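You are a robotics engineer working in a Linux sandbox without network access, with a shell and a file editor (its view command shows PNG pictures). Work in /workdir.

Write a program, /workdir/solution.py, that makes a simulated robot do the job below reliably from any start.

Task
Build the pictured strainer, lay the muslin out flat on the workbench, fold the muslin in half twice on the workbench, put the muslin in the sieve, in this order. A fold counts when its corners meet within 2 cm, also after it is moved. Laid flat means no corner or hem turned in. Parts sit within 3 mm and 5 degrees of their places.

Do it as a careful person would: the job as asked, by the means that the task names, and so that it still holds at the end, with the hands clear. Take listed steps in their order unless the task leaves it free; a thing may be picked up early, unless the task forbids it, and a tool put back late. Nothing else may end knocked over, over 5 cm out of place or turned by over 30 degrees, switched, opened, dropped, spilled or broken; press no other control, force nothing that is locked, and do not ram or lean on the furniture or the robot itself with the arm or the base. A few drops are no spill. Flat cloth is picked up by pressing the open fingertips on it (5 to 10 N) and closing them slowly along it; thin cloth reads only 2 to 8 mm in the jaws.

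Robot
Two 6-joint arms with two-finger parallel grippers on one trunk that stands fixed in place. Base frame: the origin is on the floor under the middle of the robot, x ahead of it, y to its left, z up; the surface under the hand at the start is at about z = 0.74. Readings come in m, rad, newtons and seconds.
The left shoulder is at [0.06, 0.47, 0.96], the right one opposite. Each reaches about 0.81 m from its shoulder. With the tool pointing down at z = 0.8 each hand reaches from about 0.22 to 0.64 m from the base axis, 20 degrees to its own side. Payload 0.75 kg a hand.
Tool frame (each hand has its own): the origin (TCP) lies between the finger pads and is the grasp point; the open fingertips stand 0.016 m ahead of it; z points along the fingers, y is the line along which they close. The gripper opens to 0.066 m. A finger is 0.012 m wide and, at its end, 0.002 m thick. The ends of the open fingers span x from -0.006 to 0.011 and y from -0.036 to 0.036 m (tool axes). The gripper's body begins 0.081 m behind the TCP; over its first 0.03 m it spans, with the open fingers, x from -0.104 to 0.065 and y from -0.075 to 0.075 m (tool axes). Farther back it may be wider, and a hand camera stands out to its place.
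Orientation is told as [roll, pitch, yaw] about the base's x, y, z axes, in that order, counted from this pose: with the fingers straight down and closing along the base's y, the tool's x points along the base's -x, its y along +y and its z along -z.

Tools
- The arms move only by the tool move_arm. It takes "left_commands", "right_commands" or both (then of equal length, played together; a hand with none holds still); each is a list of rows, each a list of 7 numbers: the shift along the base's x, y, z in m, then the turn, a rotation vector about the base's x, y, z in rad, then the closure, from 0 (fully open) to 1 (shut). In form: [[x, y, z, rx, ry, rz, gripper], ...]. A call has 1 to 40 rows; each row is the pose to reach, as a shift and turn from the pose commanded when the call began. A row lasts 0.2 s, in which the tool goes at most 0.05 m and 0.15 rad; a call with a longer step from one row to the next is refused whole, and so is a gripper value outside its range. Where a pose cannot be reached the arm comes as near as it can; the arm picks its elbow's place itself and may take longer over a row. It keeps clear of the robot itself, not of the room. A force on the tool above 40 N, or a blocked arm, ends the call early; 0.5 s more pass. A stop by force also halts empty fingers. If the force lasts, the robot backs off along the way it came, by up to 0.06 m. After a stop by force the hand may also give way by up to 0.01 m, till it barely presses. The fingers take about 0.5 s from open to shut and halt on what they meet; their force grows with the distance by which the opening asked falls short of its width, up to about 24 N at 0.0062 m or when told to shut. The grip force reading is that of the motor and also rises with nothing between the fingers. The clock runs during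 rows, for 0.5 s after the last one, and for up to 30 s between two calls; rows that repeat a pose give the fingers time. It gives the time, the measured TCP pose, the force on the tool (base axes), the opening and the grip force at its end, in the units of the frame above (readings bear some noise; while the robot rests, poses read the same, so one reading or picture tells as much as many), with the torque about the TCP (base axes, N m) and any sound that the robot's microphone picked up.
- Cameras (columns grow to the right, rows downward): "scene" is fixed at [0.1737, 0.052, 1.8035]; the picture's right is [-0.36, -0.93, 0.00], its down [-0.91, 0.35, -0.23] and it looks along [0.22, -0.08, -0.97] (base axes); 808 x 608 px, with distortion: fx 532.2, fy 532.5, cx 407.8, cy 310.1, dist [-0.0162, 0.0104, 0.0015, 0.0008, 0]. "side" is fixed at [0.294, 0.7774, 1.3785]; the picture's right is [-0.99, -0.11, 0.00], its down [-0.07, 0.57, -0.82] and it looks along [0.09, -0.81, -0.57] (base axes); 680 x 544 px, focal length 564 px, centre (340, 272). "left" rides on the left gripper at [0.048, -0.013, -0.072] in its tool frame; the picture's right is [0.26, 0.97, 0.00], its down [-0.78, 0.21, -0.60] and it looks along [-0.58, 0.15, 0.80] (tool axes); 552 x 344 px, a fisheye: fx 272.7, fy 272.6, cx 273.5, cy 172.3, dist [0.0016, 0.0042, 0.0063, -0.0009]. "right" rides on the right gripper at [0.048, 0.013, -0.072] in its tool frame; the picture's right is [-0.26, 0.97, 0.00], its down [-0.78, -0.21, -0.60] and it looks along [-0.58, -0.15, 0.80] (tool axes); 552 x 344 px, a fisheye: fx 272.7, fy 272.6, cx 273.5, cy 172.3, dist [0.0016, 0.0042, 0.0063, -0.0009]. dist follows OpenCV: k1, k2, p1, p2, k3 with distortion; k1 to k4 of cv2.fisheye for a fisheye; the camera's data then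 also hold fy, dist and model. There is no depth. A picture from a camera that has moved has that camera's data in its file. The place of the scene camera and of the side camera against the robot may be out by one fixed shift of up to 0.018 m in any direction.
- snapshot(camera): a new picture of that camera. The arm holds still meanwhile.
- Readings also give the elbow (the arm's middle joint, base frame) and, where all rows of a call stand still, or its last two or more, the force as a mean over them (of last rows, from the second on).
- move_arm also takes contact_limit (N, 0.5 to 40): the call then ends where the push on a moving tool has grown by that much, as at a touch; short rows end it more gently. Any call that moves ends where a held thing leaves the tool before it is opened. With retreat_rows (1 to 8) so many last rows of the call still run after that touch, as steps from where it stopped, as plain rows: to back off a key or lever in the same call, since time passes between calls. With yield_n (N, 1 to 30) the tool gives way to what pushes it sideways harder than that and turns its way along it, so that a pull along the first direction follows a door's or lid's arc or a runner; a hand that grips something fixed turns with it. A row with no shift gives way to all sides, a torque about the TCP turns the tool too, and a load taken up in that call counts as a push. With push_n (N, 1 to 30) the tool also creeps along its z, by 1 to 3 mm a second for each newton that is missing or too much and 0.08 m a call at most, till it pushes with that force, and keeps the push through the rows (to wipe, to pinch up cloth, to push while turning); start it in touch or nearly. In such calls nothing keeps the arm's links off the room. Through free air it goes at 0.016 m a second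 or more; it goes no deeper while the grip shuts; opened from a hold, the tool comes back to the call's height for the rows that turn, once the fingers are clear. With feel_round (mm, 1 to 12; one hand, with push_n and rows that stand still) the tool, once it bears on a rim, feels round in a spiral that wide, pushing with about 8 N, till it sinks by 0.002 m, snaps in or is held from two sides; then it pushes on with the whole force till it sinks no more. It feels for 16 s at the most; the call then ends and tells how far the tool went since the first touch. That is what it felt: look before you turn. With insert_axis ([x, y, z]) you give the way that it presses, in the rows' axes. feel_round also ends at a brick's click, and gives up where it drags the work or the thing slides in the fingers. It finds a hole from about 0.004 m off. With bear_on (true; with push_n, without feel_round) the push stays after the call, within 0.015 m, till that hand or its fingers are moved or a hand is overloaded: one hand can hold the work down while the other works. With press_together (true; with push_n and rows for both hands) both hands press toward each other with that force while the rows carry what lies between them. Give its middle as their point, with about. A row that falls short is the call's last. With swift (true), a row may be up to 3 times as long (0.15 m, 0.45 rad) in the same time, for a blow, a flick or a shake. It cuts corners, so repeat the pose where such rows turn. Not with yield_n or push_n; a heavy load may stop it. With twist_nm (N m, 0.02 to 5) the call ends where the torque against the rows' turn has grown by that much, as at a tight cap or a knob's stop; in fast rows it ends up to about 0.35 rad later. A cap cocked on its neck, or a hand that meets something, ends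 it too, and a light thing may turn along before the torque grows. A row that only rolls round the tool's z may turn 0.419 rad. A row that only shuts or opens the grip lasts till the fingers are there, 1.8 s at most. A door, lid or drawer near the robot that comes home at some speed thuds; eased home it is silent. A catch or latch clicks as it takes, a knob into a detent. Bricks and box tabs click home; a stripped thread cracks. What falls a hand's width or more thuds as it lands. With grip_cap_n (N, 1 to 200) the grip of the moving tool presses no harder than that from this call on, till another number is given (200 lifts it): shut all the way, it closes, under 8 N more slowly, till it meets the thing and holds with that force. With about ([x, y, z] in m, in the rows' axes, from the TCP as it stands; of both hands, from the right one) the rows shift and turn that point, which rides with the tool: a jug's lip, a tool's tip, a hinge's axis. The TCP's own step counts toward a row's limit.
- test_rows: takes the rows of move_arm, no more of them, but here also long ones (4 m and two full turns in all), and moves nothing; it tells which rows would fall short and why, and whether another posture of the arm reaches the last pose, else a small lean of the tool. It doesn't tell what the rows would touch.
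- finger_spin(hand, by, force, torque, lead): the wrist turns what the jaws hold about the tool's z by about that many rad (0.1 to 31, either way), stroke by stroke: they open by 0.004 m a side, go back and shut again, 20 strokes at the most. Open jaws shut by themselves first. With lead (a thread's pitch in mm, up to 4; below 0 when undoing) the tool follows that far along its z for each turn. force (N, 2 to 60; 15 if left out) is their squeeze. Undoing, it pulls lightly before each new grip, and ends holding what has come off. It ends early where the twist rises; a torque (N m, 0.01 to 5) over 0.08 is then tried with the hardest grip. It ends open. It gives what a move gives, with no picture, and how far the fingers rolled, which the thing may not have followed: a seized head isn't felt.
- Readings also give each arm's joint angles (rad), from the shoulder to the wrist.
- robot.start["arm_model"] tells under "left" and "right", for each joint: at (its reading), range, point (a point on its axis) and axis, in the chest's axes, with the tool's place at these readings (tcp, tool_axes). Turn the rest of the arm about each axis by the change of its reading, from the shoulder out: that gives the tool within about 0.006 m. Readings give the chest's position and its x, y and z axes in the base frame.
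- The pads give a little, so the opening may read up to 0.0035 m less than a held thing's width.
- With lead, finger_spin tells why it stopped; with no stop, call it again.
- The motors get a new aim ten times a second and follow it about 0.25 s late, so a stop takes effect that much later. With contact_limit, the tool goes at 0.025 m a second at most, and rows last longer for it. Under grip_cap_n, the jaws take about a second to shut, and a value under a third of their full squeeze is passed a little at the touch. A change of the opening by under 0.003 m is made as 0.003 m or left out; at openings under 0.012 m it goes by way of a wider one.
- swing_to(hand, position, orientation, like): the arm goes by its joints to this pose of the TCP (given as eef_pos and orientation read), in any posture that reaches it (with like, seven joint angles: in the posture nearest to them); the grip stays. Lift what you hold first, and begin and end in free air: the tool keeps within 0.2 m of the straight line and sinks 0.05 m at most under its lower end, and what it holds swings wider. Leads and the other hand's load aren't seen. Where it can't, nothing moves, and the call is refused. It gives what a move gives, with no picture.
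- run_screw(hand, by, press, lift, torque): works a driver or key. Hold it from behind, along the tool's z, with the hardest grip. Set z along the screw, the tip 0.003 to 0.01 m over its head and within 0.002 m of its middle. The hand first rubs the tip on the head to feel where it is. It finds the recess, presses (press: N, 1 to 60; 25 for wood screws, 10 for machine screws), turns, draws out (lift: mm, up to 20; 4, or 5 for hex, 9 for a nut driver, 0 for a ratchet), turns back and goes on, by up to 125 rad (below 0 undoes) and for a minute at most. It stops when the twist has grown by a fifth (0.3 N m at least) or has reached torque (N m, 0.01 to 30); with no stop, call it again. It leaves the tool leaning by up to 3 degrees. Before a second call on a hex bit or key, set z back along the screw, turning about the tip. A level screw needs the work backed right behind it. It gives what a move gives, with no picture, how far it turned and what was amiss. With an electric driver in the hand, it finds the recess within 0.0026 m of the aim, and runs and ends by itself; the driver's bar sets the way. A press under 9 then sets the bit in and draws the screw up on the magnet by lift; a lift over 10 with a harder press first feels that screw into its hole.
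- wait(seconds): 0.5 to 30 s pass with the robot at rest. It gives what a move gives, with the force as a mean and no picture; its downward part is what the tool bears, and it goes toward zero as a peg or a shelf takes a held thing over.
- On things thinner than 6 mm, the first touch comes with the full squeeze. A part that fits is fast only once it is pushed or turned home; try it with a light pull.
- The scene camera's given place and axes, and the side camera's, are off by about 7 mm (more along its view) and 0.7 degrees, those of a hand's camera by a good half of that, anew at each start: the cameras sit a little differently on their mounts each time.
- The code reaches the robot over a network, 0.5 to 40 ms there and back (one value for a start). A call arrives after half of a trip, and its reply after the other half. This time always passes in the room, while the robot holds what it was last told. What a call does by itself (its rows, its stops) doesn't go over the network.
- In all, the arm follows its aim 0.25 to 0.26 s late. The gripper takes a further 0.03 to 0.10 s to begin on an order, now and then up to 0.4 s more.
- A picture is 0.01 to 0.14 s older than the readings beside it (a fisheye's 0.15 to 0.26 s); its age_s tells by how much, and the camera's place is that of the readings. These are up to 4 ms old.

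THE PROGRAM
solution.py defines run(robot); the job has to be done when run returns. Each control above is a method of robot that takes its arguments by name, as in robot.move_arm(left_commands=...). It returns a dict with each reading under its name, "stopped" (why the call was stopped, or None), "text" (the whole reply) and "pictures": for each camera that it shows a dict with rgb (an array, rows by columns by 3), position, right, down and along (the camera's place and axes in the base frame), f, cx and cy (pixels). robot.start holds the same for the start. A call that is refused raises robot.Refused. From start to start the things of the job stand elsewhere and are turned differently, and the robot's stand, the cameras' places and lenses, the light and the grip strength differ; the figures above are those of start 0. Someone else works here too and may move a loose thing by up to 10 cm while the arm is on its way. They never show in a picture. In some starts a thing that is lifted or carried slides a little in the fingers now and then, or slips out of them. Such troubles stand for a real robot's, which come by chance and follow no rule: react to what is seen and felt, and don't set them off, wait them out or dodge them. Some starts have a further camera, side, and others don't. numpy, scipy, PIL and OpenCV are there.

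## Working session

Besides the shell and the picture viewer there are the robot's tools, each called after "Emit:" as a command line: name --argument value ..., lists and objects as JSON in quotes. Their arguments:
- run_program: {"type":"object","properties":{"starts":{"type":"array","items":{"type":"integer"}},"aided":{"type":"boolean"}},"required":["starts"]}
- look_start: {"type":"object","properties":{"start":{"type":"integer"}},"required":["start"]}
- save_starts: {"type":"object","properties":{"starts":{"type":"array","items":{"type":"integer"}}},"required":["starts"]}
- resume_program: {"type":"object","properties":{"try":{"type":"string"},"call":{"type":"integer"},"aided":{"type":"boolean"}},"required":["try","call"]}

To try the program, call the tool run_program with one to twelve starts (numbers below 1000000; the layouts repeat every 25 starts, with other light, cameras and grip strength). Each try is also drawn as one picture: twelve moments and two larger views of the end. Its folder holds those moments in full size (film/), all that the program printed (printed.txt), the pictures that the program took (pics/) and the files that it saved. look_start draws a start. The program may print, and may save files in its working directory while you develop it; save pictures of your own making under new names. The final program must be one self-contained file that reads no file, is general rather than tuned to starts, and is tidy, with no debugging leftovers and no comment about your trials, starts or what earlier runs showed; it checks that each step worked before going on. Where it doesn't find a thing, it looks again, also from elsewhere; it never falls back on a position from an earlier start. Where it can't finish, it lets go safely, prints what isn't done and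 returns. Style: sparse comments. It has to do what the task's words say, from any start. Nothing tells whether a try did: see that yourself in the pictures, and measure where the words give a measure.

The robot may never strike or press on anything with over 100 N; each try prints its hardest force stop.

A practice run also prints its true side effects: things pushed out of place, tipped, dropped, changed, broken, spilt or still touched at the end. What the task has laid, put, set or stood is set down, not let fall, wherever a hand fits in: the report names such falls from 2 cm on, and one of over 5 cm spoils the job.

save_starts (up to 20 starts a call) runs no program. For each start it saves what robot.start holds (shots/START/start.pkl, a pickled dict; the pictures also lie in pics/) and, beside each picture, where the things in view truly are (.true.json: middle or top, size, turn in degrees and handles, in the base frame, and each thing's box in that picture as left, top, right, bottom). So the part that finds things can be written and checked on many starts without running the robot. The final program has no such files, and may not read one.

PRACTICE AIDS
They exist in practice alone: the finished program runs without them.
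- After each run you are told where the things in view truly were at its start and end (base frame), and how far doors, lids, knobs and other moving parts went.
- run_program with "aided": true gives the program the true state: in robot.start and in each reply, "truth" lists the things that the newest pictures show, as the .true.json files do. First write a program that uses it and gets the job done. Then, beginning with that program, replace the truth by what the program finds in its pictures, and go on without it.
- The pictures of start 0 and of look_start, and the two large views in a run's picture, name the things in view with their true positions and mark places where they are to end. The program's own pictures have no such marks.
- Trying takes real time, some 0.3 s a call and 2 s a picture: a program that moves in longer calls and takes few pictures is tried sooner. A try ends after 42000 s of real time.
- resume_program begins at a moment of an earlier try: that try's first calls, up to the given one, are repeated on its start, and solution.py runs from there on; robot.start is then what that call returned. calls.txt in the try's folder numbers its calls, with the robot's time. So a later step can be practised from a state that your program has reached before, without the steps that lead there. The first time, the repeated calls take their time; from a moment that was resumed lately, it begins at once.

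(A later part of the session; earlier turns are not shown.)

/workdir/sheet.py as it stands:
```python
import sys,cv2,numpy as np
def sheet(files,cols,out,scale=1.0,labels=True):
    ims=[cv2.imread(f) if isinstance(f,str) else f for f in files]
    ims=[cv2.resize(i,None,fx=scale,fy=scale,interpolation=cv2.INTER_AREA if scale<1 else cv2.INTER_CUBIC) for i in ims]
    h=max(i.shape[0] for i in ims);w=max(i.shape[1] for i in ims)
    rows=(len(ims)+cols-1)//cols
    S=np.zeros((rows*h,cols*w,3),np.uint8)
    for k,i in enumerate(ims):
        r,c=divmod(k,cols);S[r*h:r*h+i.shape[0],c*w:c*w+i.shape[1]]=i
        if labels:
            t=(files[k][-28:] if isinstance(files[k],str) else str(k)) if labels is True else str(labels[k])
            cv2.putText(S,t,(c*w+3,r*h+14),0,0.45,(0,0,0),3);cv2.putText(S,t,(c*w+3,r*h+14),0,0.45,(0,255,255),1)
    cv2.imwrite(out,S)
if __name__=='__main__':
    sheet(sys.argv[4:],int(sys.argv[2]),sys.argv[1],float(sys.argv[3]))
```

```bash
cd /workdir; cat src/reach.py src/cloth.py src/job.py src/dev.py src/exp14.py
```

```text
# The hand as boxes in the tool's frame: fingers, knuckles, rail, both camera mounts and wrist.
HAND_BOXES = np.array([[[-0.011, -0.024, -0.025], [0.011, 0.024, -0.005]], [[-0.022, -0.05, -0.081], [0.022, 0.05, -0.03]],
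                       [[-0.037, -0.075, -0.115], [0.037, 0.075, -0.081]], [[0.0, -0.028, -0.1], [0.066, 0.028, -0.06]],
                       [[-0.108, -0.03, -0.14], [0.0, 0.03, -0.078]], [[-0.04, -0.045, -0.24], [0.04, 0.045, -0.115]]])
HAND_CORNERS = np.array([[box[i, 0], box[j, 1], box[k, 2]] for box in HAND_BOXES for i in (0, 1) for j in (0, 1) for k in (0, 1)])


def tilted(yaw, tilt):
    """Orientations with the fingers turned by yaw about the vertical and then swung out by the level vector tilt."""
    yaw, tilt = np.atleast_1d(yaw), np.atleast_2d(tilt)
    return rot(at(tilt[:, ::-1] * [1, -1], 0.0)) @ rot(yaw[:, None] * UP) @ DOWN


def yaw_and_tilt(T):
    tilt = unit(T[:2, 2]) * np.arccos(np.clip(-T[2, 2], -1, 1))
    return heading(DOWN @ tilted(0.0, tilt)[0].T @ -T[:3, 0]), tilt


def tip_of(T):
    return apply(T, [0, 0, TIP])


def span_at(height):
    """How far out from the shoulder the wrist gets at a height above it."""
    steep = HIGH[1] + KINK - 0.02
    drop = UPPER * np.cos(steep) - height
    hanging = UPPER * np.sin(steep) + np.sqrt(np.maximum(FORE ** 2 - drop ** 2, 0))
    return np.where(drop > 0.04, hanging, np.sqrt(np.maximum(0.596 ** 2 - height ** 2, 0)))


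def gap_to(T, points):
    local = apply(inv(T), points[norm(points - T[:3, 3]) < 0.3])[:, None]
    beyond = np.maximum(HAND_BOXES[:, 0] - local, local - HAND_BOXES[:, 1])
    return (norm(np.maximum(beyond, 0)) + np.minimum(beyond.max(-1), 0)).min(initial=1.0)


def clearance(T, points):
    """How far a hand stays from the bench, from the robot's own stand and from some points."""
    x, _, z = apply(T, HAND_CORNERS[8:]).T
    return min(gap_to(T, points), z.min() - BENCH + 0.004, np.maximum(x - 0.172, z - 0.89).min())


def forearms_gap(arms, poses):
    lines = [np.linspace(*arm.chain(arm.ik(T))[0][1:], 9) for arm, T in zip(arms, poses)]
    return min(gap_to(poses[0], lines[1]) - 0.04, gap_to(poses[1], lines[0]) - 0.04, norm(lines[0][:, None] - lines[1]).min() - 0.08)


def hand_gaps(first, second):
    """For all pairs of two hands' poses, the widest gap that a plane between them leaves."""
    line = second[0, :3, 3] - first[0, :3, 3]
    if norm(line[:2]) > 0.4:
        return np.ones((len(first), len(second)))
    turn, rise = (a.ravel() for a in np.meshgrid(heading(line) + np.arange(-0.9, 1, 0.3), np.arange(-0.9, 1, 0.225)))
    normals = at((toward(turn) * np.cos(rise)).T, np.sin(rise))
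    a, b = (np.float32((HAND_CORNERS @ T[:, :3, :3].transpose(0, 2, 1) + T[:, None, :3, 3]) @ normals.T) for T in (first, second))
    return (b.min(1)[None] - a.max(1)[:, None]).max(-1)


class Wish:
    """A place for the fingertips with the yaw and tilt that would suit best; level keeps the closing line level."""

    def __init__(self, tip, yaw, tilt, level=False, last=None, turns=(-1.2, 1.2), flip=False):
        self.tip, self.yaw, self.tilt = tip, yaw, np.asarray(tilt, float)
        self.level, self.last, self.turns, self.flip = level, last, turns, flip


class Hands:
    """Leads the fingertips along paths, turning and leaning the hands as reach and obstacles demand."""

    def __init__(self, rig, obstacles):
        self.rig, self.obstacles = rig, obstacles

    def options(self, arm, wish):
        """Poses for a wish with their costs and shortfalls, the cheapest first."""
        bearing, tilt = arm.bearing(wish.tip), wish.tilt
        yaw = np.clip(wish.yaw, bearing - 2.75, bearing + 2.75)
        step = 0.1 if wish.level else 0.2
        yaws = yaw + step * np.arange(round(wish.turns[0] / step), round(wish.turns[1] / step) + 1)
        yaws = np.r_[yaws, [bearing] * int(yaws[0] < bearing < yaws[-1]), *[yaws + a for a in (-np.pi, np.pi) if wish.flip]]
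        yaws = yaws[np.abs(yaws - bearing) < 2.8]
        if wish.level:
            yaws, leans = (g.ravel() for g in np.meshgrid(yaws, np.arange(-0.95, 0.96, 0.05)))
            tilts = toward(yaws).T * leans[:, None]
        else:
            tilts = [lean * toward(bearing + np.arange(-1.2, 1.21, 0.2)).T for lean in np.arange(0.1, 1.7, 0.1)]
            tilts += [tilt + r * toward(np.arange(8) * np.pi / 4).T for r in (0.1, 0.25)]
            tilts = np.vstack([tilt, [0, 0], *tilts] + ([wish.last[1]] if wish.last else []))
            yaws, tilts = np.repeat(yaws, len(tilts)), np.tile(tilts, (len(yaws), 1))
        R = tilted(yaws, tilts)
        pads = wish.tip - TIP * R[:, :, 2] + 0.005 * np.abs(R[:, 2, :1]) * UP
        wrist = pads - R @ (PAD + [0, 0, HAND]) - arm.shoulder
        short = np.maximum(norm(wrist[:, :2]) - np.minimum(span_at(wrist[:, 2] - 0.02 * wish.level), span_at(wrist[:, 2]) - 0.012 * wish.level), 0)
        pads -= short[:, None] * at(unit(wrist[:, :2]), 0.0)
        cost = np.abs(wrap(yaws - yaw, np.pi)) + 0.6 * (np.abs(yaws - yaw) > np.pi / 2) + norm(tilts - tilt) + 100 * short + arm.awkward(R, pads)
        if wish.last:
            cost += 0.5 * np.abs(yaws - wish.last[0]) + 0.7 * norm(tilts - wish.last[1])
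        best = np.argsort(cost)[:400]
        poses = np.tile(np.eye(4), (len(best), 1, 1))
        poses[:, :3, :3], poses[:, :3, 3] = R[best], pads[best]
        return cost[best], poses, short[best]

    def stances(self, wishes, strict=False):
        """Poses for one or both hands that keep clear of things and of each other."""
        arms = self.rig.arms
        costs, poses, shorts = zip(*(self.options(arm, wishes[arm]) if arm in wishes else (np.zeros(1), arm.pose[None], np.zeros(1)) for arm in arms))
        gaps = hand_gaps(*poses)
        total, rooms = costs[0][:, None] + costs[1] + 200 * np.maximum(0.014 - gaps, 0), {}
        while True:
            pair = np.unravel_index(np.argmin(total), total.shape)
            chosen = [poses[0][pair[0]], poses[1][pair[1]]]
            if not np.isfinite(total[pair]):
                raise Failure('a place is out of reach')
            fresh = [k for k, arm in enumerate(arms) if arm in wishes and (arm, pair[k]) not in rooms]
            for k in fresh:
                room = rooms[arms[k], pair[k]] = clearance(chosen[k], self.obstacles)
                cost = 40 * max(0.012 - room, 0) + 300 * max(-room, 0) + 3 * (room <= 0) if arms[k].reaches(chosen[k]) else np.inf
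                (total.T if k else total)[pair[k]] += cost
            if not fresh:
                if pair in rooms or len(rooms) > 900:
                    break
                rooms[pair] = forearms_gap(arms, chosen)
                total[pair] += 200 * max(0.012 - rooms[pair], 0)
        self.cost = total[pair]
        self.why = gaps[pair], [(shorts[k][pair[k]], rooms.get((arm, pair[k]))) for k, arm in enumerate(arms)]
        if strict and (gaps[pair] < 0.007 or any(shorts[k][pair[k]] > 0.003 or rooms.get((arm, pair[k]), 1) < 0.001 for k, arm in enumerate(arms))):
            raise Failure('a place is out of reach')
        return {arm: T for arm, T in zip(arms, chosen) if arm in wishes}

    def route(self, routes, starts=None):
        """Each route lists places for the fingertips and ends in a pose; gives poses in which the hands turn evenly on the way."""
        starts = starts or {arm: arm.pose for arm in routes}
        places = {arm: np.array([tip_of(starts[arm]), *way, tip_of(T)]) for arm, (way, T) in routes.items()}
        marks = np.r_[0, np.cumsum(np.max([norm(np.diff(p, axis=0)) for p in places.values()], 0) + 1e-6)]
        times = np.concatenate([np.linspace(a, b, int(np.ceil((b - a) / 0.04)) + 1)[1:] for a, b in zip(marks, marks[1:])])[:-1]

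        def attitude(arm, T):
            yaw, tilt = yaw_and_tilt(T)
            return np.r_[arm.bearing(T[:3, 3]) + wrap(yaw - arm.bearing(T[:3, 3])), tilt]

        ends = {arm: (attitude(arm, starts[arm]), attitude(arm, T)) for arm, (_, T) in routes.items()}
        paths = {arm: [starts[arm]] for arm in routes}
        for t in times:
            share, wishes = np.clip(1.4 * t / marks[-1] - 0.15, 0, 1), {}
            for arm, (first, final) in ends.items():
                now, last = first + share * (final - first), attitude(arm, paths[arm][-1])
                tip = np.array([np.interp(t, marks, c) for c in places[arm].T])
                wishes[arm] = Wish(tip, now[0], now[1:], last=(last[0], last[1:]))
            for arm, T in self.stances(wishes).items():
                paths[arm].append(T)
        return {arm: [*path[1:], routes[arm][1]] for arm, path in paths.items()}

    def travel(self, routes, step=0.04, **options):
        return self.rig.move(self.route(routes), step, **options)


SIDE = 0.272


def cross(a, b):
    return a[..., 0] * b[..., 1] - a[..., 1] * b[..., 0]


def creamy(view):
    """How much each pixel looks like the muslin rather than the bench, the wood or the robot."""
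    a, b, light = tints(view).transpose(2, 0, 1)
    return ramp(a, 0.04, 0.18) * ramp(a - 0.5 * b, 0.44, 0.36) * ramp(light - 3 * b, -1.1, -0.7)


def largest(mask):
    labels, n = ndimage.label(cv2.morphologyEx(mask.astype(np.uint8), cv2.MORPH_OPEN, np.ones((3, 3), np.uint8)))
    return ndimage.binary_fill_holes(labels == 1 + np.argmax(np.bincount(labels.ravel())[1:])) if n else None


class Corner:
    """A point of a silhouette, the direction into the cloth, and the angle that the outline turns by there."""

    def __init__(self, p, inward, turn=np.pi / 2):
        self.p, self.inward, self.turn = p, inward, turn


class Patch:
    """The muslin's silhouette, as an anticlockwise line of points a millimetre apart; free marks those beside bare bench."""

    def __init__(self, plan, mask, bare):
        self.area = mask.sum() * plan.step ** 2
        self.middle = plan.world(np.argwhere(mask).mean(0)[::-1])
        rim = max(cv2.findContours(mask.astype(np.uint8), cv2.RETR_EXTERNAL, cv2.CHAIN_APPROX_NONE)[0], key=len)[:, 0]
        rim = ndimage.gaussian_filter1d(plan.world(rim), 1.5, axis=0, mode='wrap')
        rim = rim if cross(rim, np.roll(rim, -1, 0)).sum() > 0 else rim[::-1]
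        rim = np.vstack([rim, rim[:1]])
        run = np.r_[0, np.cumsum(norm(np.diff(rim, axis=0)))]
        self.rim = np.stack([np.interp(np.arange(0, run[-1], 0.001), run, rim[:, k]) for k in (0, 1)], -1)
        self.along = unit(np.roll(self.rim, -4, 0) - np.roll(self.rim, 4, 0))
        outside = self.rim + 0.005 * self.along[:, ::-1] * [1, -1]
        self.free = sample(bare.astype(np.float32), plan.cell(outside)[None], cv2.BORDER_CONSTANT)[0] > 0.5

    def corners(self, n=15, least=0.5):
        back, ahead = np.roll(self.rim, n, 0) - self.rim, np.roll(self.rim, -n, 0) - self.rim
        turn = np.arctan2(cross(-back, ahead), np.sum(-back * ahead, -1))
        peaks = np.flatnonzero((turn == ndimage.maximum_filter1d(turn, 2 * n - 5, mode='wrap')) & (turn > least))
        return [Corner(self.rim[i], unit(unit(back[i]) + unit(ahead[i])), turn[i]) for i in peaks]

    def edge(self, a, b, reach, trim=0.15):
        """The points of the outline that run along the middle of a line."""
        way = unit(b - a)
        share = (self.rim - a) @ way / norm(b - a)
        return self.rim[self.free & (np.abs(share - 0.5) < 0.5 - trim) & (np.abs(cross(way, self.rim - a)) < reach) & (self.along @ way > 0.8)]

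    def quad(self, first):
        """Where the four sides would meet if they ran on straight, anticlockwise from the corner that lies furthest one way."""
        box = cv2.boxPoints(cv2.minAreaRect(np.float32(self.rim * 1000))).astype(float) / 1000
        box = box if cross(box[1] - box[0], box[2] - box[1]) > 0 else box[::-1]
        box, lines = np.roll(box, -np.argmax(box @ first), 0), []
        for a, b in zip(box, np.roll(box, -1, 0)):
            points = self.edge(a, b, 0.05)
            fit = cv2.fitLine(np.float32((points if len(points) > 30 else np.array([a, b])) * 1000), cv2.DIST_L1, 0, 0.01, 0.01).ravel()
            lines.append((fit[2:].astype(float) / 1000, fit[:2].astype(float)))
        return np.array([p + d * cross(q - p, e) / cross(d, e) for (p, d), (q, e) in zip(lines, lines[-1:] + lines[:-1])])

    def tip(self, p, inward):
        """The outermost point of the outline along a line through p."""
        return Corner(self.rim[np.argmin((self.rim - p) @ inward + 0.7 * np.abs(cross(inward, self.rim - p)))], inward)

    def tips(self, quad):
        return [self.tip(p, unit(unit(quad[k - 1] - p) + unit(quad[k - 3] - p))) for k, p in enumerate(quad)]


class Job:
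    def __init__(self, robot):
        self.rig = Rig(robot)
        self.left, self.right = self.rig.arms
        self.stand = self.board = None

    def rest(self, arm):
        return frame(rotz(arm.side * 0.2) @ DOWN, [0.22, arm.side * 0.55, 1.1])

    def park(self, *arms):
        arms = [arm for arm in arms or self.rig.arms if apart(arm.pose, self.rest(arm))[0] > 0.03 or not arm.synced]
        paths = {arm: [shifted(arm.pose, max(1.0 - arm.p[2], 0) * UP), self.rest(arm)] for arm in arms if arm.synced or arm.p[2] < 0.97}
        if paths:
            self.rig.move(paths, step=0.048)
        for arm in arms:
            if not arm.synced:
                self.rig.swing(arm, self.rest(arm))

    def calibrate(self):
        for _ in range(3):
            self.park()
            self.rig.scene_pose = None
            scene = self.rig.look()
            stand, seen = find_stand(scene)
            if seen < 0.45:
                continue
            survey = Survey(self.rig, scene, stand)
            for arm in self.rig.arms:
                good = survey.calibrate(arm)
                self.park(arm)
                if not good:
                    break
            else:
                self.stand, self.board = survey.part(0, survey.x), survey.part(1, survey.x)
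                self.survey = survey
                return
        raise Failure('the drip stand was not found')


import pickle, os
np.set_printoptions(linewidth=200, suppress=True, precision=4)
LOG=[]
KNOWN={}
def print(*a):
    with open('log.txt','a') as f: f.write(' '.join(str(x) for x in a)+'\n')
def note_truth(T):
    legs=[t for t in T if t['name']=='bamboo leg']
    if legs: KNOWN['legs']=legs
    KNOWN.update({t['name']:t for t in T[::-1]})
_look=Rig.look
def look(self,arm=None,tag=''):
    name=arm.name if arm else 'scene'
    r=self.robot.snapshot(camera=name);T=r.get('truth') or []
    if not KNOWN: note_truth(self.robot.start.get('truth') or [])
    note_truth(T)
    view=View(r['pictures'][name])
    if arm: view.pose=arm.pose@arm.mount
    elif self.scene_pose is not None: view.pose=self.scene_pose
    import sys
    tag=tag or sys._getframe(1).f_code.co_name
    LOG.append(1);view.number=len(LOG);view.truth=T
    state={a.name:dict(pose=a.pose,q=a.q,errors=a.errors,mount=a.mount,width=a.width) for a in self.arms}
    pickle.dump((name,tag,dict(r['pictures'][name],pose=view.pose,state=state,calls=CALLS[0]),T),open('snap%03d.pkl'%len(LOG),'wb'))
    return view
Rig.look=look
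def side(rig,tag=''):
    try: r=rig.robot.snapshot(camera='side')
    except rig.robot.Refused: return
    LOG.append(1);pickle.dump(('side',tag,r['pictures']['side'],r.get('truth') or []),open('snap%03d.pkl'%len(LOG),'wb'))
CALLS=[0]
_take=Rig.take
def take(self,reply):
    self.clock=reply['clock']
    import re,sys
    where=[]
    fr=sys._getframe(1)
    while fr: where.append(fr.f_code.co_name);fr=fr.f_back
    where='<'.join(w for w in where if w not in('send','play','move','go','travel','run','<module>'))[:28]
    if reply['stopped']: print('   STOP',round(reply['clock'],1),where,reply['stopped'][8:52])
    for m in re.findall(r'(\w+) hand out of reach[^(]*\(([^)]*)',reply['text']): print('   SHORT',round(reply['clock'],1),where,m[0],m[1][:30])
    return _take(self,reply)
Rig.take=take
def save_state(job,name='state.pkl'):
    pickle.dump(dict(arms={a.name:(a.errors,a.mount,a.nominal) for a in job.rig.arms},scene=job.rig.scene_pose,stand=job.stand,board=job.board,known=KNOWN),open(name,'wb'))
def load_state(job,name):
    d=pickle.load(open(name,'rb'))
    for a in job.rig.arms: a.errors,a.mount,a.nominal=d['arms'][a.name]
    job.rig.scene_pose,job.stand,job.board=d['scene'],d['stand'],d['board'];KNOWN.update(d['known'])
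def true_stand():
    s=KNOWN['drip stand'];return level([*s['centre'][:2],np.radians(s['yaw']+90)],BOARD)
def dev_leg(b,view,corner):
    if 'legs' not in KNOWN: return ''
    S=true_stand();want=np.array([corner[0]*.0875,corner[1]*.0875,SOCKET_FLOOR+LEG/2])
    d,t=min(((apply(inv(S),t['centre'])-want,t['tilt']) for t in KNOWN['legs']),key=lambda x:norm(x[0]))
    return 'TRUE',(d*1000).round(1),t
def dev_sieve(b,view):
    t=[t for t in view.truth if t['name']=='sieve' and 'centre' in t]
    if not t: return ''
    t=t[0];S=true_stand()
    return 'TRUE',(apply(inv(S),t['centre'])*1000).round(1),t['tilt'],wrap(t['yaw']-KNOWN['drip stand']['yaw'],90),t['foot_top_z']

def start_no():
    import re
    return int(re.search(r'start(\d+)',os.getcwd())[1])
def quick(job):
    name=f'/workdir/states/{start_no()}.pkl'
    if os.path.exists(name): load_state(job,name);job.park()
    else: job.calibrate();save_state(job)
def mus():
    m=KNOWN['muslin'];return np.array(m['own_corners']),m.get('lies_open')
def true_corners(f):
    G=f.job.stand@inv(true_stand());c=apply(G,mus()[0]);c[:,2]=mus()[0][:,2];return c
def try_build(job):
    job.calibrate();save_state(job)
    b=Builder(job)
    try: b.legs();b.sieve()
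    except Failure as e:
        print('FAIL',e);job.rig.jaws({a:0.06 for a in job.rig.arms});job.park()
    save_state(job,'built.pkl')
    print('end',job.rig.clock)
def mm(x): return np.round(np.asarray(x)*1000).astype(int)

def ordered(f):
    c=true_corners(f);loc=f.local(c[:,:2]);return c[[int(np.argmax(loc@d)) for d in ([-1,1],[-1,-1],[1,-1],[1,1])]]
def dev_pinch(f,grasps):
    c=true_corners(f)
    print('  pinch',*[f'{a.name[0]} w{a.width*1000:.1f} tip{np.sort(mm(norm(c-a.tip)))[:2]} e{np.degrees(heading(e)-heading(f.ahead)):.0f}' for a,(T,e) in grasps.items()],'#',len(LOG))
def dev_hang(f,drag):
    f.see('hang');side(f.rig,'hang');c=true_corners(f)
    print('  hang',round(f.rig.clock),'drag',mm(drag),'z',mm(np.sort(c[:,2])-BENCH),*[f'{a.name[0]} w{a.width*1000:.1f} h{mm(a.tip[2]-BENCH)}' for a in f.rig.arms if a.grip==1])
def dev_state(f,patch):
    quad,tips,lack,ok=f.flatness(patch);c=ordered(f)
    if patch.area<.5*SIDE**2: return print('state',round(f.rig.clock),'open',mus()[1],'#',len(LOG))
    print('state',round(f.rig.clock),'open',mus()[1],'area',round(patch.area/SIDE**2,2),'sides',mm(norm(quad-np.roll(quad,-1,0))),'lack',mm(lack),'true',mm([(x[:2]-p)@t.inward for x,p,t in zip(c,quad,tips)]),'z',mm(c[:,2]-BENCH),ok,'#',len(LOG))
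def dev_half(f,hem,seen,across,way):
    side(f.rig,'half');c=true_corners(f);B=np.array([across,way]).T;low=c[np.argsort(c[:,2])[:2]];low=low[np.argsort(low[:,:2]@across)]
    print('  half n',f.hem_count,'seen',mm((seen-f.home)@B).ravel(),'true',mm((low[:,:2]-f.home)@B).ravel(),'#',len(LOG))
def dev_tips(f,tag):
    p=f.see(tag);c=true_corners(f);loc=f.local(c[:,:2])-f.local(f.home)
    print(tag.upper(),round(f.rig.clock),*[mm([*x,z-BENCH]) for x,z in sorted(zip(loc,c[:,2]),key=lambda t:t[0][0])],'gaps',np.sort(mm(norm(c[:,None]-c)[np.triu_indices(4,1)])),'#',len(LOG))
    return p
def trace_build(*a):
    with open('build.txt','a') as f: f.write(' '.join(str(x) for x in a)+'\n')

def run(robot):
    job=Job(robot);rig=job.rig
    job.calibrate();save_state(job)
    b=Builder(job)
    try: b.legs();b.sieve()
    except Failure as e:
        print('FAIL',e);return
    save_state(job,'built.pkl');print('built',round(rig.clock))
    cloth(job)
def cloth(job):
    f=Folder(job);f.follow=float(start_no()%2);rig=job.rig
    print('home',mm(f.local(f.home)),'follow',f.follow)
    try:
        f.withdraw()
        patch=f.flatten(3)
        dev_state(f,patch)
        if patch.area<.8*SIDE**2: return
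        ok=f.fold(patch,3,f.ahead,-f.leftward,1);f.put_down();patch=dev_tips(f,'fold1')
        if not ok: return
        ok=f.fold(patch,1,-f.leftward,f.ahead,2);f.put_down();patch=dev_tips(f,'fold2')
        if not ok: return
        ok=f.carry(patch);job.park();dev_tips(f,'end')
    except Failure as e:
        import traceback;print('FAIL',e,f.hands.why,[x.name for x in traceback.extract_tb(e.__traceback__)])
```

```bash
cd /workdir; cat src/fold.py
```

```text
class Grip:
    """Where a hand took the cloth, its closing line into the cloth, and the yaw that has it square to the held edge."""

    def __init__(self, p, e, square):
        self.p, self.e, self.square = p, e, square


class Folder:
    NEAR, FAR, EDGE, END = -0.232, 0.17, -0.12, -0.55

    def __init__(self, job):
        self.job, self.rig = job, job.rig
        self.left, self.right = job.rig.arms
        self.bench = job.board @ inv(BOARD_FROM_STAND)
        self.ahead, self.leftward = self.bench[:2, 0], self.bench[:2, 1]
        self.plan = Plan(self.bench[:2, 3] + [-0.34, -0.66], self.bench[:2, 3] + [0.28, -0.02], 0.001)
        u, w = self.local(self.plan.grid()).transpose(2, 0, 1)
        self.zone = (u > self.NEAR) & (u < self.FAR) & (w < self.EDGE) & (w > self.END)
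        self.hands = Hands(self.rig, self.obstacles())
        self.home = self.choose_home()
        self.grips = {}

    def world(self, uw):
        return apply(self.bench, at(uw, 0.0))[..., :2]

    def local(self, xy):
        return apply(inv(self.bench), at(xy, 0.0))[..., :2]

    def obstacles(self):
        tall = SEAT - BOARD + SIEVE_TALL
        strainer = [square(SIEVE, z, STEP, n=16).points for z in (tall, tall - 0.024, tall - 0.048, 0.02)]
        strainer += [[[a * 0.1, b * 0.1, z] for a in (-1, 1) for b in (-1, 1) for z in np.arange(0.03, 0.11, 0.015)]]
        around = [np.linspace([self.NEAR, self.END, 0.045], [self.FAR, self.END, 0.045], 30), np.linspace([-0.18, -0.06, 0.012], [-0.18, 0.18, 0.012], 16)]
        around += [np.linspace([self.FAR + 0.02 + 0.3 * z, self.END, z], [self.FAR + 0.02 + 0.3 * z, 0.1, z], 40) for z in (0.05, 0.12, 0.19, 0.26)]
        return np.vstack([apply(self.job.stand, np.vstack(strainer)), apply(self.bench, np.vstack(around))])

    def choose_home(self):
        """Where the muslin's near left corner is to lie, so that both hands get to their places."""
        u, w = np.meshgrid(np.arange(self.NEAR + 0.016, -0.16, 0.004), np.arange(self.END + SIDE + 0.04, self.EDGE - 0.02, 0.004))
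        A = self.world(np.stack([u, w], -1).reshape(-1, 2))
        needs = ((self.left, 0, 0.68), (self.left, SIDE * self.ahead, 0.775), (self.left, -0.5 * SIDE * self.leftward, 0.765),
                 (self.right, SIDE * self.ahead, 0.69))
        spare = np.min([reach - norm(A + d - arm.shoulder[:2]) for arm, d, reach in needs], 0)
        return A[np.argmax(np.minimum(spare, 0) - 0.1 * norm(A - self.world([-0.195, -0.18])) - np.maximum(0.25 - A[:, 0], 0))]

    def patch(self, view, plan, zone, height):
        mask = largest((plan.draw(view, BENCH + height, creamy(view)) > 0.5) & zone)
        bare = plan.draw(view, BENCH + height, ramp(tints(view)[..., 0], 0.13, 0.07))
        return None if mask is None else Patch(plan, mask, bare)

    def see(self, tag=''):
        return self.patch(self.rig.look(None, tag), self.plan, self.zone, 0.003)

    def see_corner(self, arm, corner):
        """The corner as the hand's camera shows it from close above."""
        view, plan = self.rig.look(arm, 'above'), Plan(corner.p - 0.06, corner.p + 0.06, 0.0005)
        patch = self.patch(view, plan, plan.draw(view, BENCH + 0.002, 1 - fingers(view)) > 0, 0.002)
        if patch is None:
            return corner
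        seen = patch.tip(corner.p, corner.inward)
        i = np.argmin(norm(patch.rim - seen.p))
        good = norm(seen.p - corner.p) < 0.012 and patch.free[np.arange(i - 5, i + 6) % len(patch.free)].mean() > 0.7
        return seen if good else corner

    def wish(self, arm, xy, height, yaw=None, **options):
        """Fingertips over a place, leaning a little away from the other hand."""
        yaw = arm.bearing(xy) if yaw is None else yaw
        facing = self.facing(arm, xy)
        return Wish(at(xy, BENCH + height), yaw, 0.25 * np.cos(yaw - facing) * toward(yaw), **options)

    def facing(self, arm, xy):
        return heading(toward(arm.bearing(xy)) - 0.5 * arm.side * self.leftward)

    def visit(self, poses, height=0.07, **options):
        """Takes empty hands to poses, over the top of whatever is in the way."""
        routes = {}
        for arm, T in poses.items():
            a, b = arm.tip, tip_of(T)
            path = self.local(a + np.linspace(0, 1, 20)[:, None] * (b - a))
            z = BENCH + (0.22 if np.any((path[:, 1] > -0.15) & (path[:, 0] > -0.2)) and norm(b - a) > 0.06 else height)
            routes[arm] = [at(a, max(a[2], z)), at(b, max(b[2], z))], T
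        return self.hands.travel(routes, 0.048, **options)

    def withdraw(self, *arms):
        spots = {self.left: self.world([-0.25, 0.11]), self.right: self.world([-0.15, -0.58])}
        poses = self.hands.stances({arm: self.wish(arm, spots[arm], 0.25) for arm in arms or self.rig.arms})
        self.visit(poses, 0.1, grip=0.2)
        for arm, T in poses.items():
            if not arm.synced:
                self.rig.swing(arm, T)

    def aim(self, T, corner, depth):
        """T shifted to where the inner finger is to press near a corner, and the closing line into the cloth."""
        e = T[:2, 1] * np.sign(T[:2, 1] @ corner.inward + 1e-9)
        return shifted(T, at(corner.p + depth * unit(corner.inward + e) - tip_of(T)[:2], 0.0)), at(e, 0.0)

    def grasps(self, corners, closing, depth):
        wishes = {}
        for arm, c in corners.items():
            turn = np.clip(wrap(heading(closing) - heading(c.inward)), -0.7, 0.7)
            p, facing = c.p + depth * toward(heading(c.inward) + turn / 2), self.facing(arm, c.p)
            yaw = facing + wrap(heading(c.inward) + turn - np.pi / 2 - facing, np.pi)
            wishes[arm] = self.wish(arm, p, 0, yaw, level=True, turns=(-1.05 - turn, 1.05 - turn), flip=True)
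        return {arm: self.aim(T, corners[arm], depth) for arm, T in self.hands.stances(wishes, True).items()}

    def can_pinch(self, corners, closing):
        try:
            return bool(self.grasps(corners, closing, 0.026))
        except Failure:
            return False

    def pinch(self, corners, closing, depth, layers):
        """Presses one finger on each corner and the other on the bench beside it, and shuts them."""
        rig, gap, follow = self.rig, depth + 0.009, self.follow
        grasps = self.grasps(corners, closing, depth)
        self.visit({arm: shifted(T, 0.03 * UP - 0.02 * at(T[:2, 2], 0.0) - gap / 2 * e) for arm, (T, e) in grasps.items()}, grip=0.2)
        for arm, corner in corners.items():
            T, e = self.aim(grasps[arm][0], self.see_corner(arm, corner), depth)
            yaw = arm.bearing(T[:3, 3]) + wrap(yaw_and_tilt(T)[0] - arm.bearing(T[:3, 3]))
            self.grips[arm] = Grip(tip_of(T)[:2], e, yaw + wrap(heading(closing) - heading(e)))
            R = rot(-(0.0005 + 0.0013 * layers) / gap * np.cross(UP, e)) @ T[:3, :3]
            grasps[arm] = frame(R, tip_of(T) - TIP * R[:, 2]), e
        rig.move({arm: [shifted(T, z * UP - gap / 2 * e) for z in (0.02, 0.004)] for arm, (T, e) in grasps.items()}, 0.02, grip=1 - gap / GAPE)
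        push = np.r_[0, 0.5, np.ones(9), 0.3][:, None] * -6.0 * UP
        shut = np.r_[0, 0, 0, np.linspace(0, 1, 7)[1:], 1, 1, 1]
        rig.play({arm: [shifted(T, (follow * s - 1) * gap / 2 * e) for s in shut] for arm, (T, e) in grasps.items()},
                 {arm: 1 - (1 - shut) * gap / GAPE for arm in grasps}, {arm: push for arm in grasps}, dogged=True)
        rig.move({arm: [shifted(T, 0.012 * UP)] for arm, (T, e) in grasps.items()}, 0.012, dogged=True, gain=0)
        for arm in grasps: rig.look(arm, 'pinched')
        dev_pinch(self, grasps)

    def holds(self, arm):
        return arm.grip == 1 and arm.width > 0.001

    def take(self, corners, closing, depth=0.024, layers=1):
        for more in (0.0, 0.005, 0.011):
            self.pinch(corners, closing, depth + more, layers)
            corners = {arm: c for arm, c in corners.items() if not self.holds(arm)}
            if not corners:
                return True
            self.release(*corners)
        return False

    def release(self, *arms):
        """Opens the hands away from the cloth, so that its tips fall outward."""
        track = [(0.004, 0), (0.008, 0), (0.008, 0), (0.012, 0.01), (0.015, 0.04)]
        outward = {arm: at(unit(arm.pose[:2, 1]), 0.0) * -np.sign(arm.pose[:2, 1] @ self.grips[arm].e[:2]) for arm in arms}
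        self.rig.play({arm: [shifted(arm.pose, d * outward[arm] + z * UP) for d, z in track] for arm in arms},
                      {arm: [1 - 0.024 / GAPE] * len(track) for arm in arms}, gain=0, dogged=True)

    def lead(self, tracks, step=0.035, ends=None, **options):
        """Leads hands that hold cloth through places over the bench; tells whether they still hold it."""
        ends = ends or self.hands.stances({arm: self.wish(arm, way[-1][:2], way[-1][2], self.grips[arm].square, level=way[-1][2] < 0.03)
                                           for arm, way in tracks.items()})
        self.hands.travel({arm: ([p + BENCH * UP for p in way[:-1]], ends[arm]) for arm, way in tracks.items()}, step, **options)
        return all(map(self.holds, tracks))

    def draw(self, starts, way, track, step=0.03, **options):
        """Leads hands along a track of distances from their starts along a way, and heights."""
        return self.lead({arm: [at(p + d * way, h) for d, h in track] for arm, p in starts.items()}, step, **options)

    def hoist(self, places, height):
        """Lifts the held cloth to hang over some places, and lets it come to rest."""
        return self.lead({arm: [at(arm.tip, 0.03), at(0.6 * arm.tip[:2] + 0.4 * p, 0.7 * height), at(p, height)] for arm, p in places.items()}, rest=4)

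    def put_down(self):
        """Lays whatever still hangs from the hands on the bench, and lets go."""
        arms = [arm for arm in self.rig.arms if arm.grip == 1]
        spots = {self.left: self.home + 0.02 * (self.ahead - self.leftward), self.right: self.home + 0.02 * self.ahead - 0.22 * self.leftward}
        if any(arm.tip[2] > BENCH + 0.03 for arm in arms):
            self.lead({arm: [at(spots[arm], 0.015)] for arm in arms})
        if arms:
            self.release(*arms)
        self.withdraw()

    def fetch(self, corner):
        """Drags a corner to where the left hand gets at it."""
        arm = self.right
        if self.take({arm: corner}, corner.inward):
            self.lead({arm: [at(arm.tip, 0.025), at(self.home + 0.03 * (self.ahead - self.leftward), 0.015)]})

    def lay(self):
        """Hangs the cloth from both hands and draws it out over the bench toward the robot."""
        ends = {self.left: self.home + 0.02 * self.ahead - 0.012 * self.leftward, self.right: self.home + 0.02 * self.ahead - (SIDE - 0.014) * self.leftward}
        length = SIDE - 0.018
        drag = max([0.0] + [d for d in np.arange(0, 0.07, 0.005) if norm(ends[self.left] + (length + d) * self.ahead - self.left.shoulder[:2]) < 0.8
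                            and self.local(ends[self.left])[0] + length + d < self.FAR - 0.03])
        if self.hoist({arm: p + (length + drag) * self.ahead for arm, p in ends.items()}, length + 0.03):
            dev_hang(self, drag)
            self.draw(ends, self.ahead, [(length + drag, length + 0.008), (length + 0.5 * drag - 0.01, length - 0.006), (length - 0.02, length - 0.02),
                                         (0.3 * length, 0.33 * length), (0.02, 0.024), (0, 0.012)])

    def flatness(self, patch):
        """The quad round the cloth, its tips, how far each tip is turned in, and whether it all lies flat."""
        quad = patch.quad(self.leftward - self.ahead)
        tips = patch.tips(quad)
        lack = np.array([(c.p - p) @ c.inward for c, p in zip(tips, quad)])
        sides = norm(quad - np.roll(quad, 1, 0))
        return quad, tips, lack, patch.area > 0.93 * SIDE ** 2 and sides.min() > SIDE - 0.02 and lack.max() < 0.014

    def spread(self, patch):
        left, right = self.rig.arms
        if patch.area > 0.6 * SIDE ** 2:
            first, second = self.flatness(patch)[1][:2]
        else:
            corners = patch.corners()
            first = max(corners, key=lambda c: c.p @ (0.5 * self.leftward - 0.85 * self.ahead) + 0.012 * c.turn)
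            second = max(corners, key=lambda c: -c.p @ self.leftward + 0.004 * c.turn)
        if not self.can_pinch({left: first}, self.ahead):
            return self.fetch(first)
        if self.can_pinch({left: first, right: second}, self.ahead):
            held = self.take({left: first, right: second}, self.ahead)
        else:
            held = self.take({left: first}, self.ahead) and self.lead({left: [at(self.home + 0.01 * self.ahead, 0.015)]})
            if held:
                second = max(self.see('second').corners(), key=lambda c: -c.p @ self.leftward + 0.004 * c.turn)
                held = self.take({right: second}, self.ahead)
        if held:
            self.lay()

    def flatten(self, tries=8):
        for _ in range(tries):
            patch = self.see('state')
            dev_state(self, patch)
            if self.flatness(patch)[3]:
                break
            self.spread(patch)
            self.put_down()
        return self.see('flat')

    def hem(self, a, b, way):
        """Where the two ends of the lower layer's hem have come to lie, given where they should."""
        patch = self.see('half')
        a, b = (a, b) if cross(b - a, way) > 0 else (b, a)
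        rows, misses, mid = [], [], (a + b) / 2
        for p, q in ((a, b), (b, b + 0.1 * way), (a + 0.1 * way, a)):
            points, normal = patch.edge(p, q, 0.045), unit(q - p)[::-1] * [-1, 1]
            rows += [[*normal, cross(x - mid, normal)] for x in points]
            misses += list((points - p) @ normal)
        self.hem_count = len(rows)
        if len(rows) < 20:
            return lambda p: p
        x, _ = solve(lambda x: np.array(rows) @ x - misses, np.zeros(3), [0.02, 0.02, 0.04], np.full(len(rows), 2e4), 0.02, 2)
        x, _ = solve(lambda x: np.array(rows) @ x - misses, x, [0.02, 0.02, 0.04], np.full(len(rows), 2e4), 0.005)
        return lambda p: p + x[:2] + x[2] * (p - mid)[..., ::-1] * [-1, 1]

    def fold(self, patch, k, across, way, layers):
        """Lifts the edge from the near left corner to corner k, lays the lower half of the cloth down and the upper half back on it."""
        left, right = self.rig.arms
        quad, tips = self.flatness(patch)[:2]
        edge = unit(quad[k] - quad[0])
        inward = edge[::-1] * [-1, 1] * np.sign(cross(across, way))
        length = (norm(quad[-k] - quad[0]) + norm(quad[2] - quad[k])) / 2
        if not self.take({left: tips[0], right: tips[k]}, inward, 0.024, layers):
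            return False
        inset = {arm: (self.grips[arm].p - quad[0]) @ np.array([edge, inward]).T for arm in (left, right)}
        ends = {arm: self.home + a * across + b * way for arm, (a, b) in inset.items()}
        places = {arm: self.home + a * across for arm, (a, b) in inset.items()}
        drop, half = length - np.mean([b for a, b in inset.values()]), length / 2
        for arm in ends:
            self.grips[arm].square += wrap(heading(way) - heading(inward))
        grasped = {arm: yaw_and_tilt(arm.pose) for arm in ends}
        if not self.hoist({arm: p - 0.012 * way for arm, p in places.items()}, drop + 0.025):
            return False
        dev_hang(self, 0)
        if not self.draw(places, way, [(-0.012, drop + 0.004), (0.002, drop - 0.006), (0.025, drop - 0.022), (half + 0.006, drop - half)], 0.025):
            return False
        hem = np.array([self.home, self.home + norm(quad[k] - quad[0]) * across])
        moved = self.hem(*hem, way)
        dev_half(self, hem, moved(hem), across, way)
        ends = {arm: moved(p) for arm, p in ends.items()}
        poses = self.hands.stances({arm: Wish(at(p, BENCH + 0.008 + 0.003 * layers), *grasped[arm], level=True) for arm, p in ends.items()})
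        return self.draw(ends, way, [(0.55 * half, 0.62 * half), (0.018, 0.026), (0, 0.01)], 0.025, ends=poses)

    def sieve_ways(self, arm, grip, length):
        """Ways to lay hanging cloth in the sieve: cost, direction, and the hand's poses at the start and at the end."""
        middle, mesh = self.job.stand[:2, 3], SEAT + MESH - BENCH
        for k in range(4):
            way = toward(heading(self.job.stand[:, 0]) + k * np.pi / 2)
            yaw = arm.bearing(middle) + wrap(grip.square + heading(-way) - heading(grip.e) - arm.bearing(middle))
            try:
                start = self.hands.stances({arm: self.wish(arm, middle - 0.075 * way, mesh + length + 0.01, yaw)}, True)
                cost = self.hands.cost
                end = self.hands.stances({arm: self.wish(arm, middle + (length - 0.068) * way, mesh + 0.012, yaw, level=True, turns=(-0.5, 0.5))}, True)
                yield cost + self.hands.cost + 0.3 * abs(yaw - grip.square), way, start, end
            except Failure:
                pass

    def carry(self, patch):
        """Takes the packet by the middle of its last fold and lays it in the sieve."""
        quad = self.flatness(patch)[0]
        inward = unit(quad[3] - quad[2])[::-1] * [-1, 1]
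        spine = patch.tip((quad[2] + quad[3]) / 2, inward)
        middle, mesh, length = self.job.stand[:2, 3], SEAT + MESH - BENCH, SIDE / 2 - 0.02
        arms = [arm for arm in (self.right, self.left) if norm(middle - arm.shoulder[:2]) < 0.74 and self.can_pinch({arm: spine}, inward)]
        if not arms or not self.take({arms[0]: spine}, inward, 0.028, 4):
            return False
        arm = arms[0]
        self.grips[arm].e = at(inward, 0.0)
        _, way, start, end = min(self.sieve_ways(arm, self.grips[arm], length), key=lambda o: o[0])
        top, first = mesh + length + 0.06, middle - 0.075 * way
        print('carry', arm.name, way.round(1))
        if not self.lead({arm: [at(arm.tip[:2] + 0.05 * inward, 0.08), at(arm.tip[:2] + 0.07 * inward, top), at(first, top), at(first, top)]}, ends=start, rest=4):
            return False
        dev_hang(self, 0)
        self.draw({arm: first}, way, [(0.012, mesh + length - 0.006), (0.6 * length, mesh + 0.45 * length), (length + 0.007, mesh + 0.012)], 0.025, ends=end)
        self.grips[arm].e = at(-way, 0.0)
        self.release(arm)
        return True
```

```bash
cd /workdir; cat crops.py show.py lg.sh; ./lg.sh 024 | cut -c1-200 | head -70; ls runs | tail -20
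```

```text
import sys
from devlib import *
# crops.py cols size half run k k ... : crops round the true corner nearest to the hand (hand views), upright
cols=int(sys.argv[1]);size=int(sys.argv[2]);half=int(sys.argv[3]);ims=[];lab=[]
for a in sys.argv[4:]:
    if '_' in a: run=a;continue
    v=vw(run,int(a));m=muslin(v.truth);tip=apply(v.state[v.cam]['pose'],[0,0,TIP])
    if v.tag.startswith('w'): tip=apply(v.state['left' if v.cam=='right' else 'right']['pose'],[0,0,TIP])
    c=np.array(m['own_corners']) if m else tip[None];p=c[np.argmin(norm(c-tip))]
    u=v.project(p if not v.tag.startswith('w') else at(tip,BENCH+0.008));x,y=int(np.clip(u[0]-half,0,v.w-2*half)),int(np.clip(u[1]-half,0,v.h-2*half))
    im=v.rgb[y:y+2*half,x:x+2*half][::-1,::-1,::-1].astype(np.float32);im=255*(im/np.percentile(im,99.5)).clip(0,1)**0.75
    ims.append(cv2.resize(im.astype(np.uint8),(size,size),interpolation=cv2.INTER_CUBIC));lab.append(f'{run[9:]} {a} {v.tag}')
sheet(ims,cols,'/workdir/v/a.png',1.0,lab)
import sys,pickle,glob,cv2,numpy as np
exec(open('/workdir/src/base.py').read())
from sheet import sheet
def load(f):
    return pickle.load(open(f,'rb'))
def muslin(T):
    m=[t for t in T if t['name']=='muslin']
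    return m[0] if m else None
def crop(f,size=320,half=0.26,mark=True):
    cam,tag,pic,T=load(f);v=View(pic);v.pose=pic.get("pose",v.pose);m=muslin(T)
    img=v.rgb[...,::-1].copy()
    if cam in('left','right'):
        s=size/img.shape[0];out=cv2.resize(img,None,fx=s,fy=s)[:, int(116*s):int(116*s)+size].copy()
        P=(v.project(np.array(m['own_corners']))*s-[int(116*s),0]) if m else []
    elif m and m['top_z']<0.86:
        c=np.array(m['centre'][:2]);pl=Plan(c-half,c+half,2*half/size);out=pl.draw(v,0.745,img);P=pl.cell(np.array(m['own_corners']))
    elif m:
        c=np.array(m['centre']);u=v.project(c);r=half*v.f[0]/norm(c-v.eye);s=size/(2*r)
        M=np.array([[s,0,size/2-s*u[0]],[0,s,size/2-s*u[1]]]);out=cv2.warpAffine(img,M,(size,size),flags=cv2.INTER_CUBIC);P=v.project(np.array(m['own_corners']))*s+M[:,2]
    else: out=cv2.resize(img,(size,size));P=[]
    if mark:
        for k,p in enumerate(P): cv2.circle(out,tuple(int(x) for x in np.clip(p,-999,2000)),3,[(0,0,255),(0,160,0),(255,0,0),(255,0,255)][k],1)
    return out,f"{f.split('/')[-2][4:]} {f[-7:-4]} {cam} {tag}"
if __name__=='__main__':
    cols=int(sys.argv[1]);size=int(sys.argv[2]);tags=sys.argv[3].split(',');ims=[];lab=[]
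    for d in sys.argv[4:]:
        for f in sorted(glob.glob(d+'/snap*.pkl')):
            cam,tag,_,_=load(f)
            if tags==['all'] or any(t in cam+':'+tag for t in tags):
                a,b=crop(f,size);ims.append(a);lab.append(b)
    sheet(ims,cols,'/workdir/v/a.png',1.0,lab)
#!/bin/bash
python3 - "$@" <<'P'
import sys,re
for f in sys.argv[1:]:
    print('==',f)
    for l in open(f'/workdir/runs/{f}/log.txt'):
        l=re.sub(r'-?\d+\.\d+(e-?\d+)?',lambda m:('%.2f'%float(m[0]) if abs(float(m[0]))<1 else '%.1f'%float(m[0])).rstrip('0').rstrip('.').replace('-0.','-.').replace('0.','.',1 if abs(float(m[0]))<1 else 0),l)
        print(re.sub(r' +',' ',re.sub(r"array|np.float64|[(),']",'',l)).replace('[ ','[').replace(' ]',']').rstrip()[:200])
P
== 024
022_start21
022_start24
022_start4
022_start5
022_start8
023_start0
024_start11
024_start14
024_start16
024_start2
024_start20
024_start5
025_start0
025_start1
025_start10
025_start11
025_start2
025_start3
025_start4
025_start7Traceback (most recent call last):
  File "<stdin>", line 4, in <module>
FileNotFoundError: [Errno 2] No such file or directory: '/workdir/runs/024/log.txt'
```

```bash
cd /workdir; for s in 2 5 11 14 16 20; do echo == $s; grep -E "^state" runs/024_start$s/log.txt | cut -c1-170; done; python3 show.py 6 300 scene:state runs/024_start{2,5,14,16}
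```

```text
== 2
state 7 open 0.22 sides [144.  70. 111. 174.]
state 31 open 0.95 sides [275. 263. 241. 261.]
== 5
state 8 open 0.21 sides [115.  80. 101. 159.]
state 37 open 0.89 sides [258. 246. 166. 259.]
== 11
state 10 open 0.23 sides [ 84.  89. 131. 155.]
state 39 open 0.83 sides [233. 270. 261. 210.]
state 63 open 0.85 sides [228. 270. 259. 224.]
state 84 open 0.27 sides [107. 185. 107. 102.]
== 14
state 10 open 0.2 sides [91. 71. 89. 88.]
== 16
state 7 open 0.21 sides [132.  83. 110. 156.]
state 35 open 0.94 sides [267. 268. 251. 264.]
== 20
state 8 open 0.24 sides [ 69.  78. 120. 187.]
state 33 open 0.24 sides [ 49. 169.  80.  96.]
```

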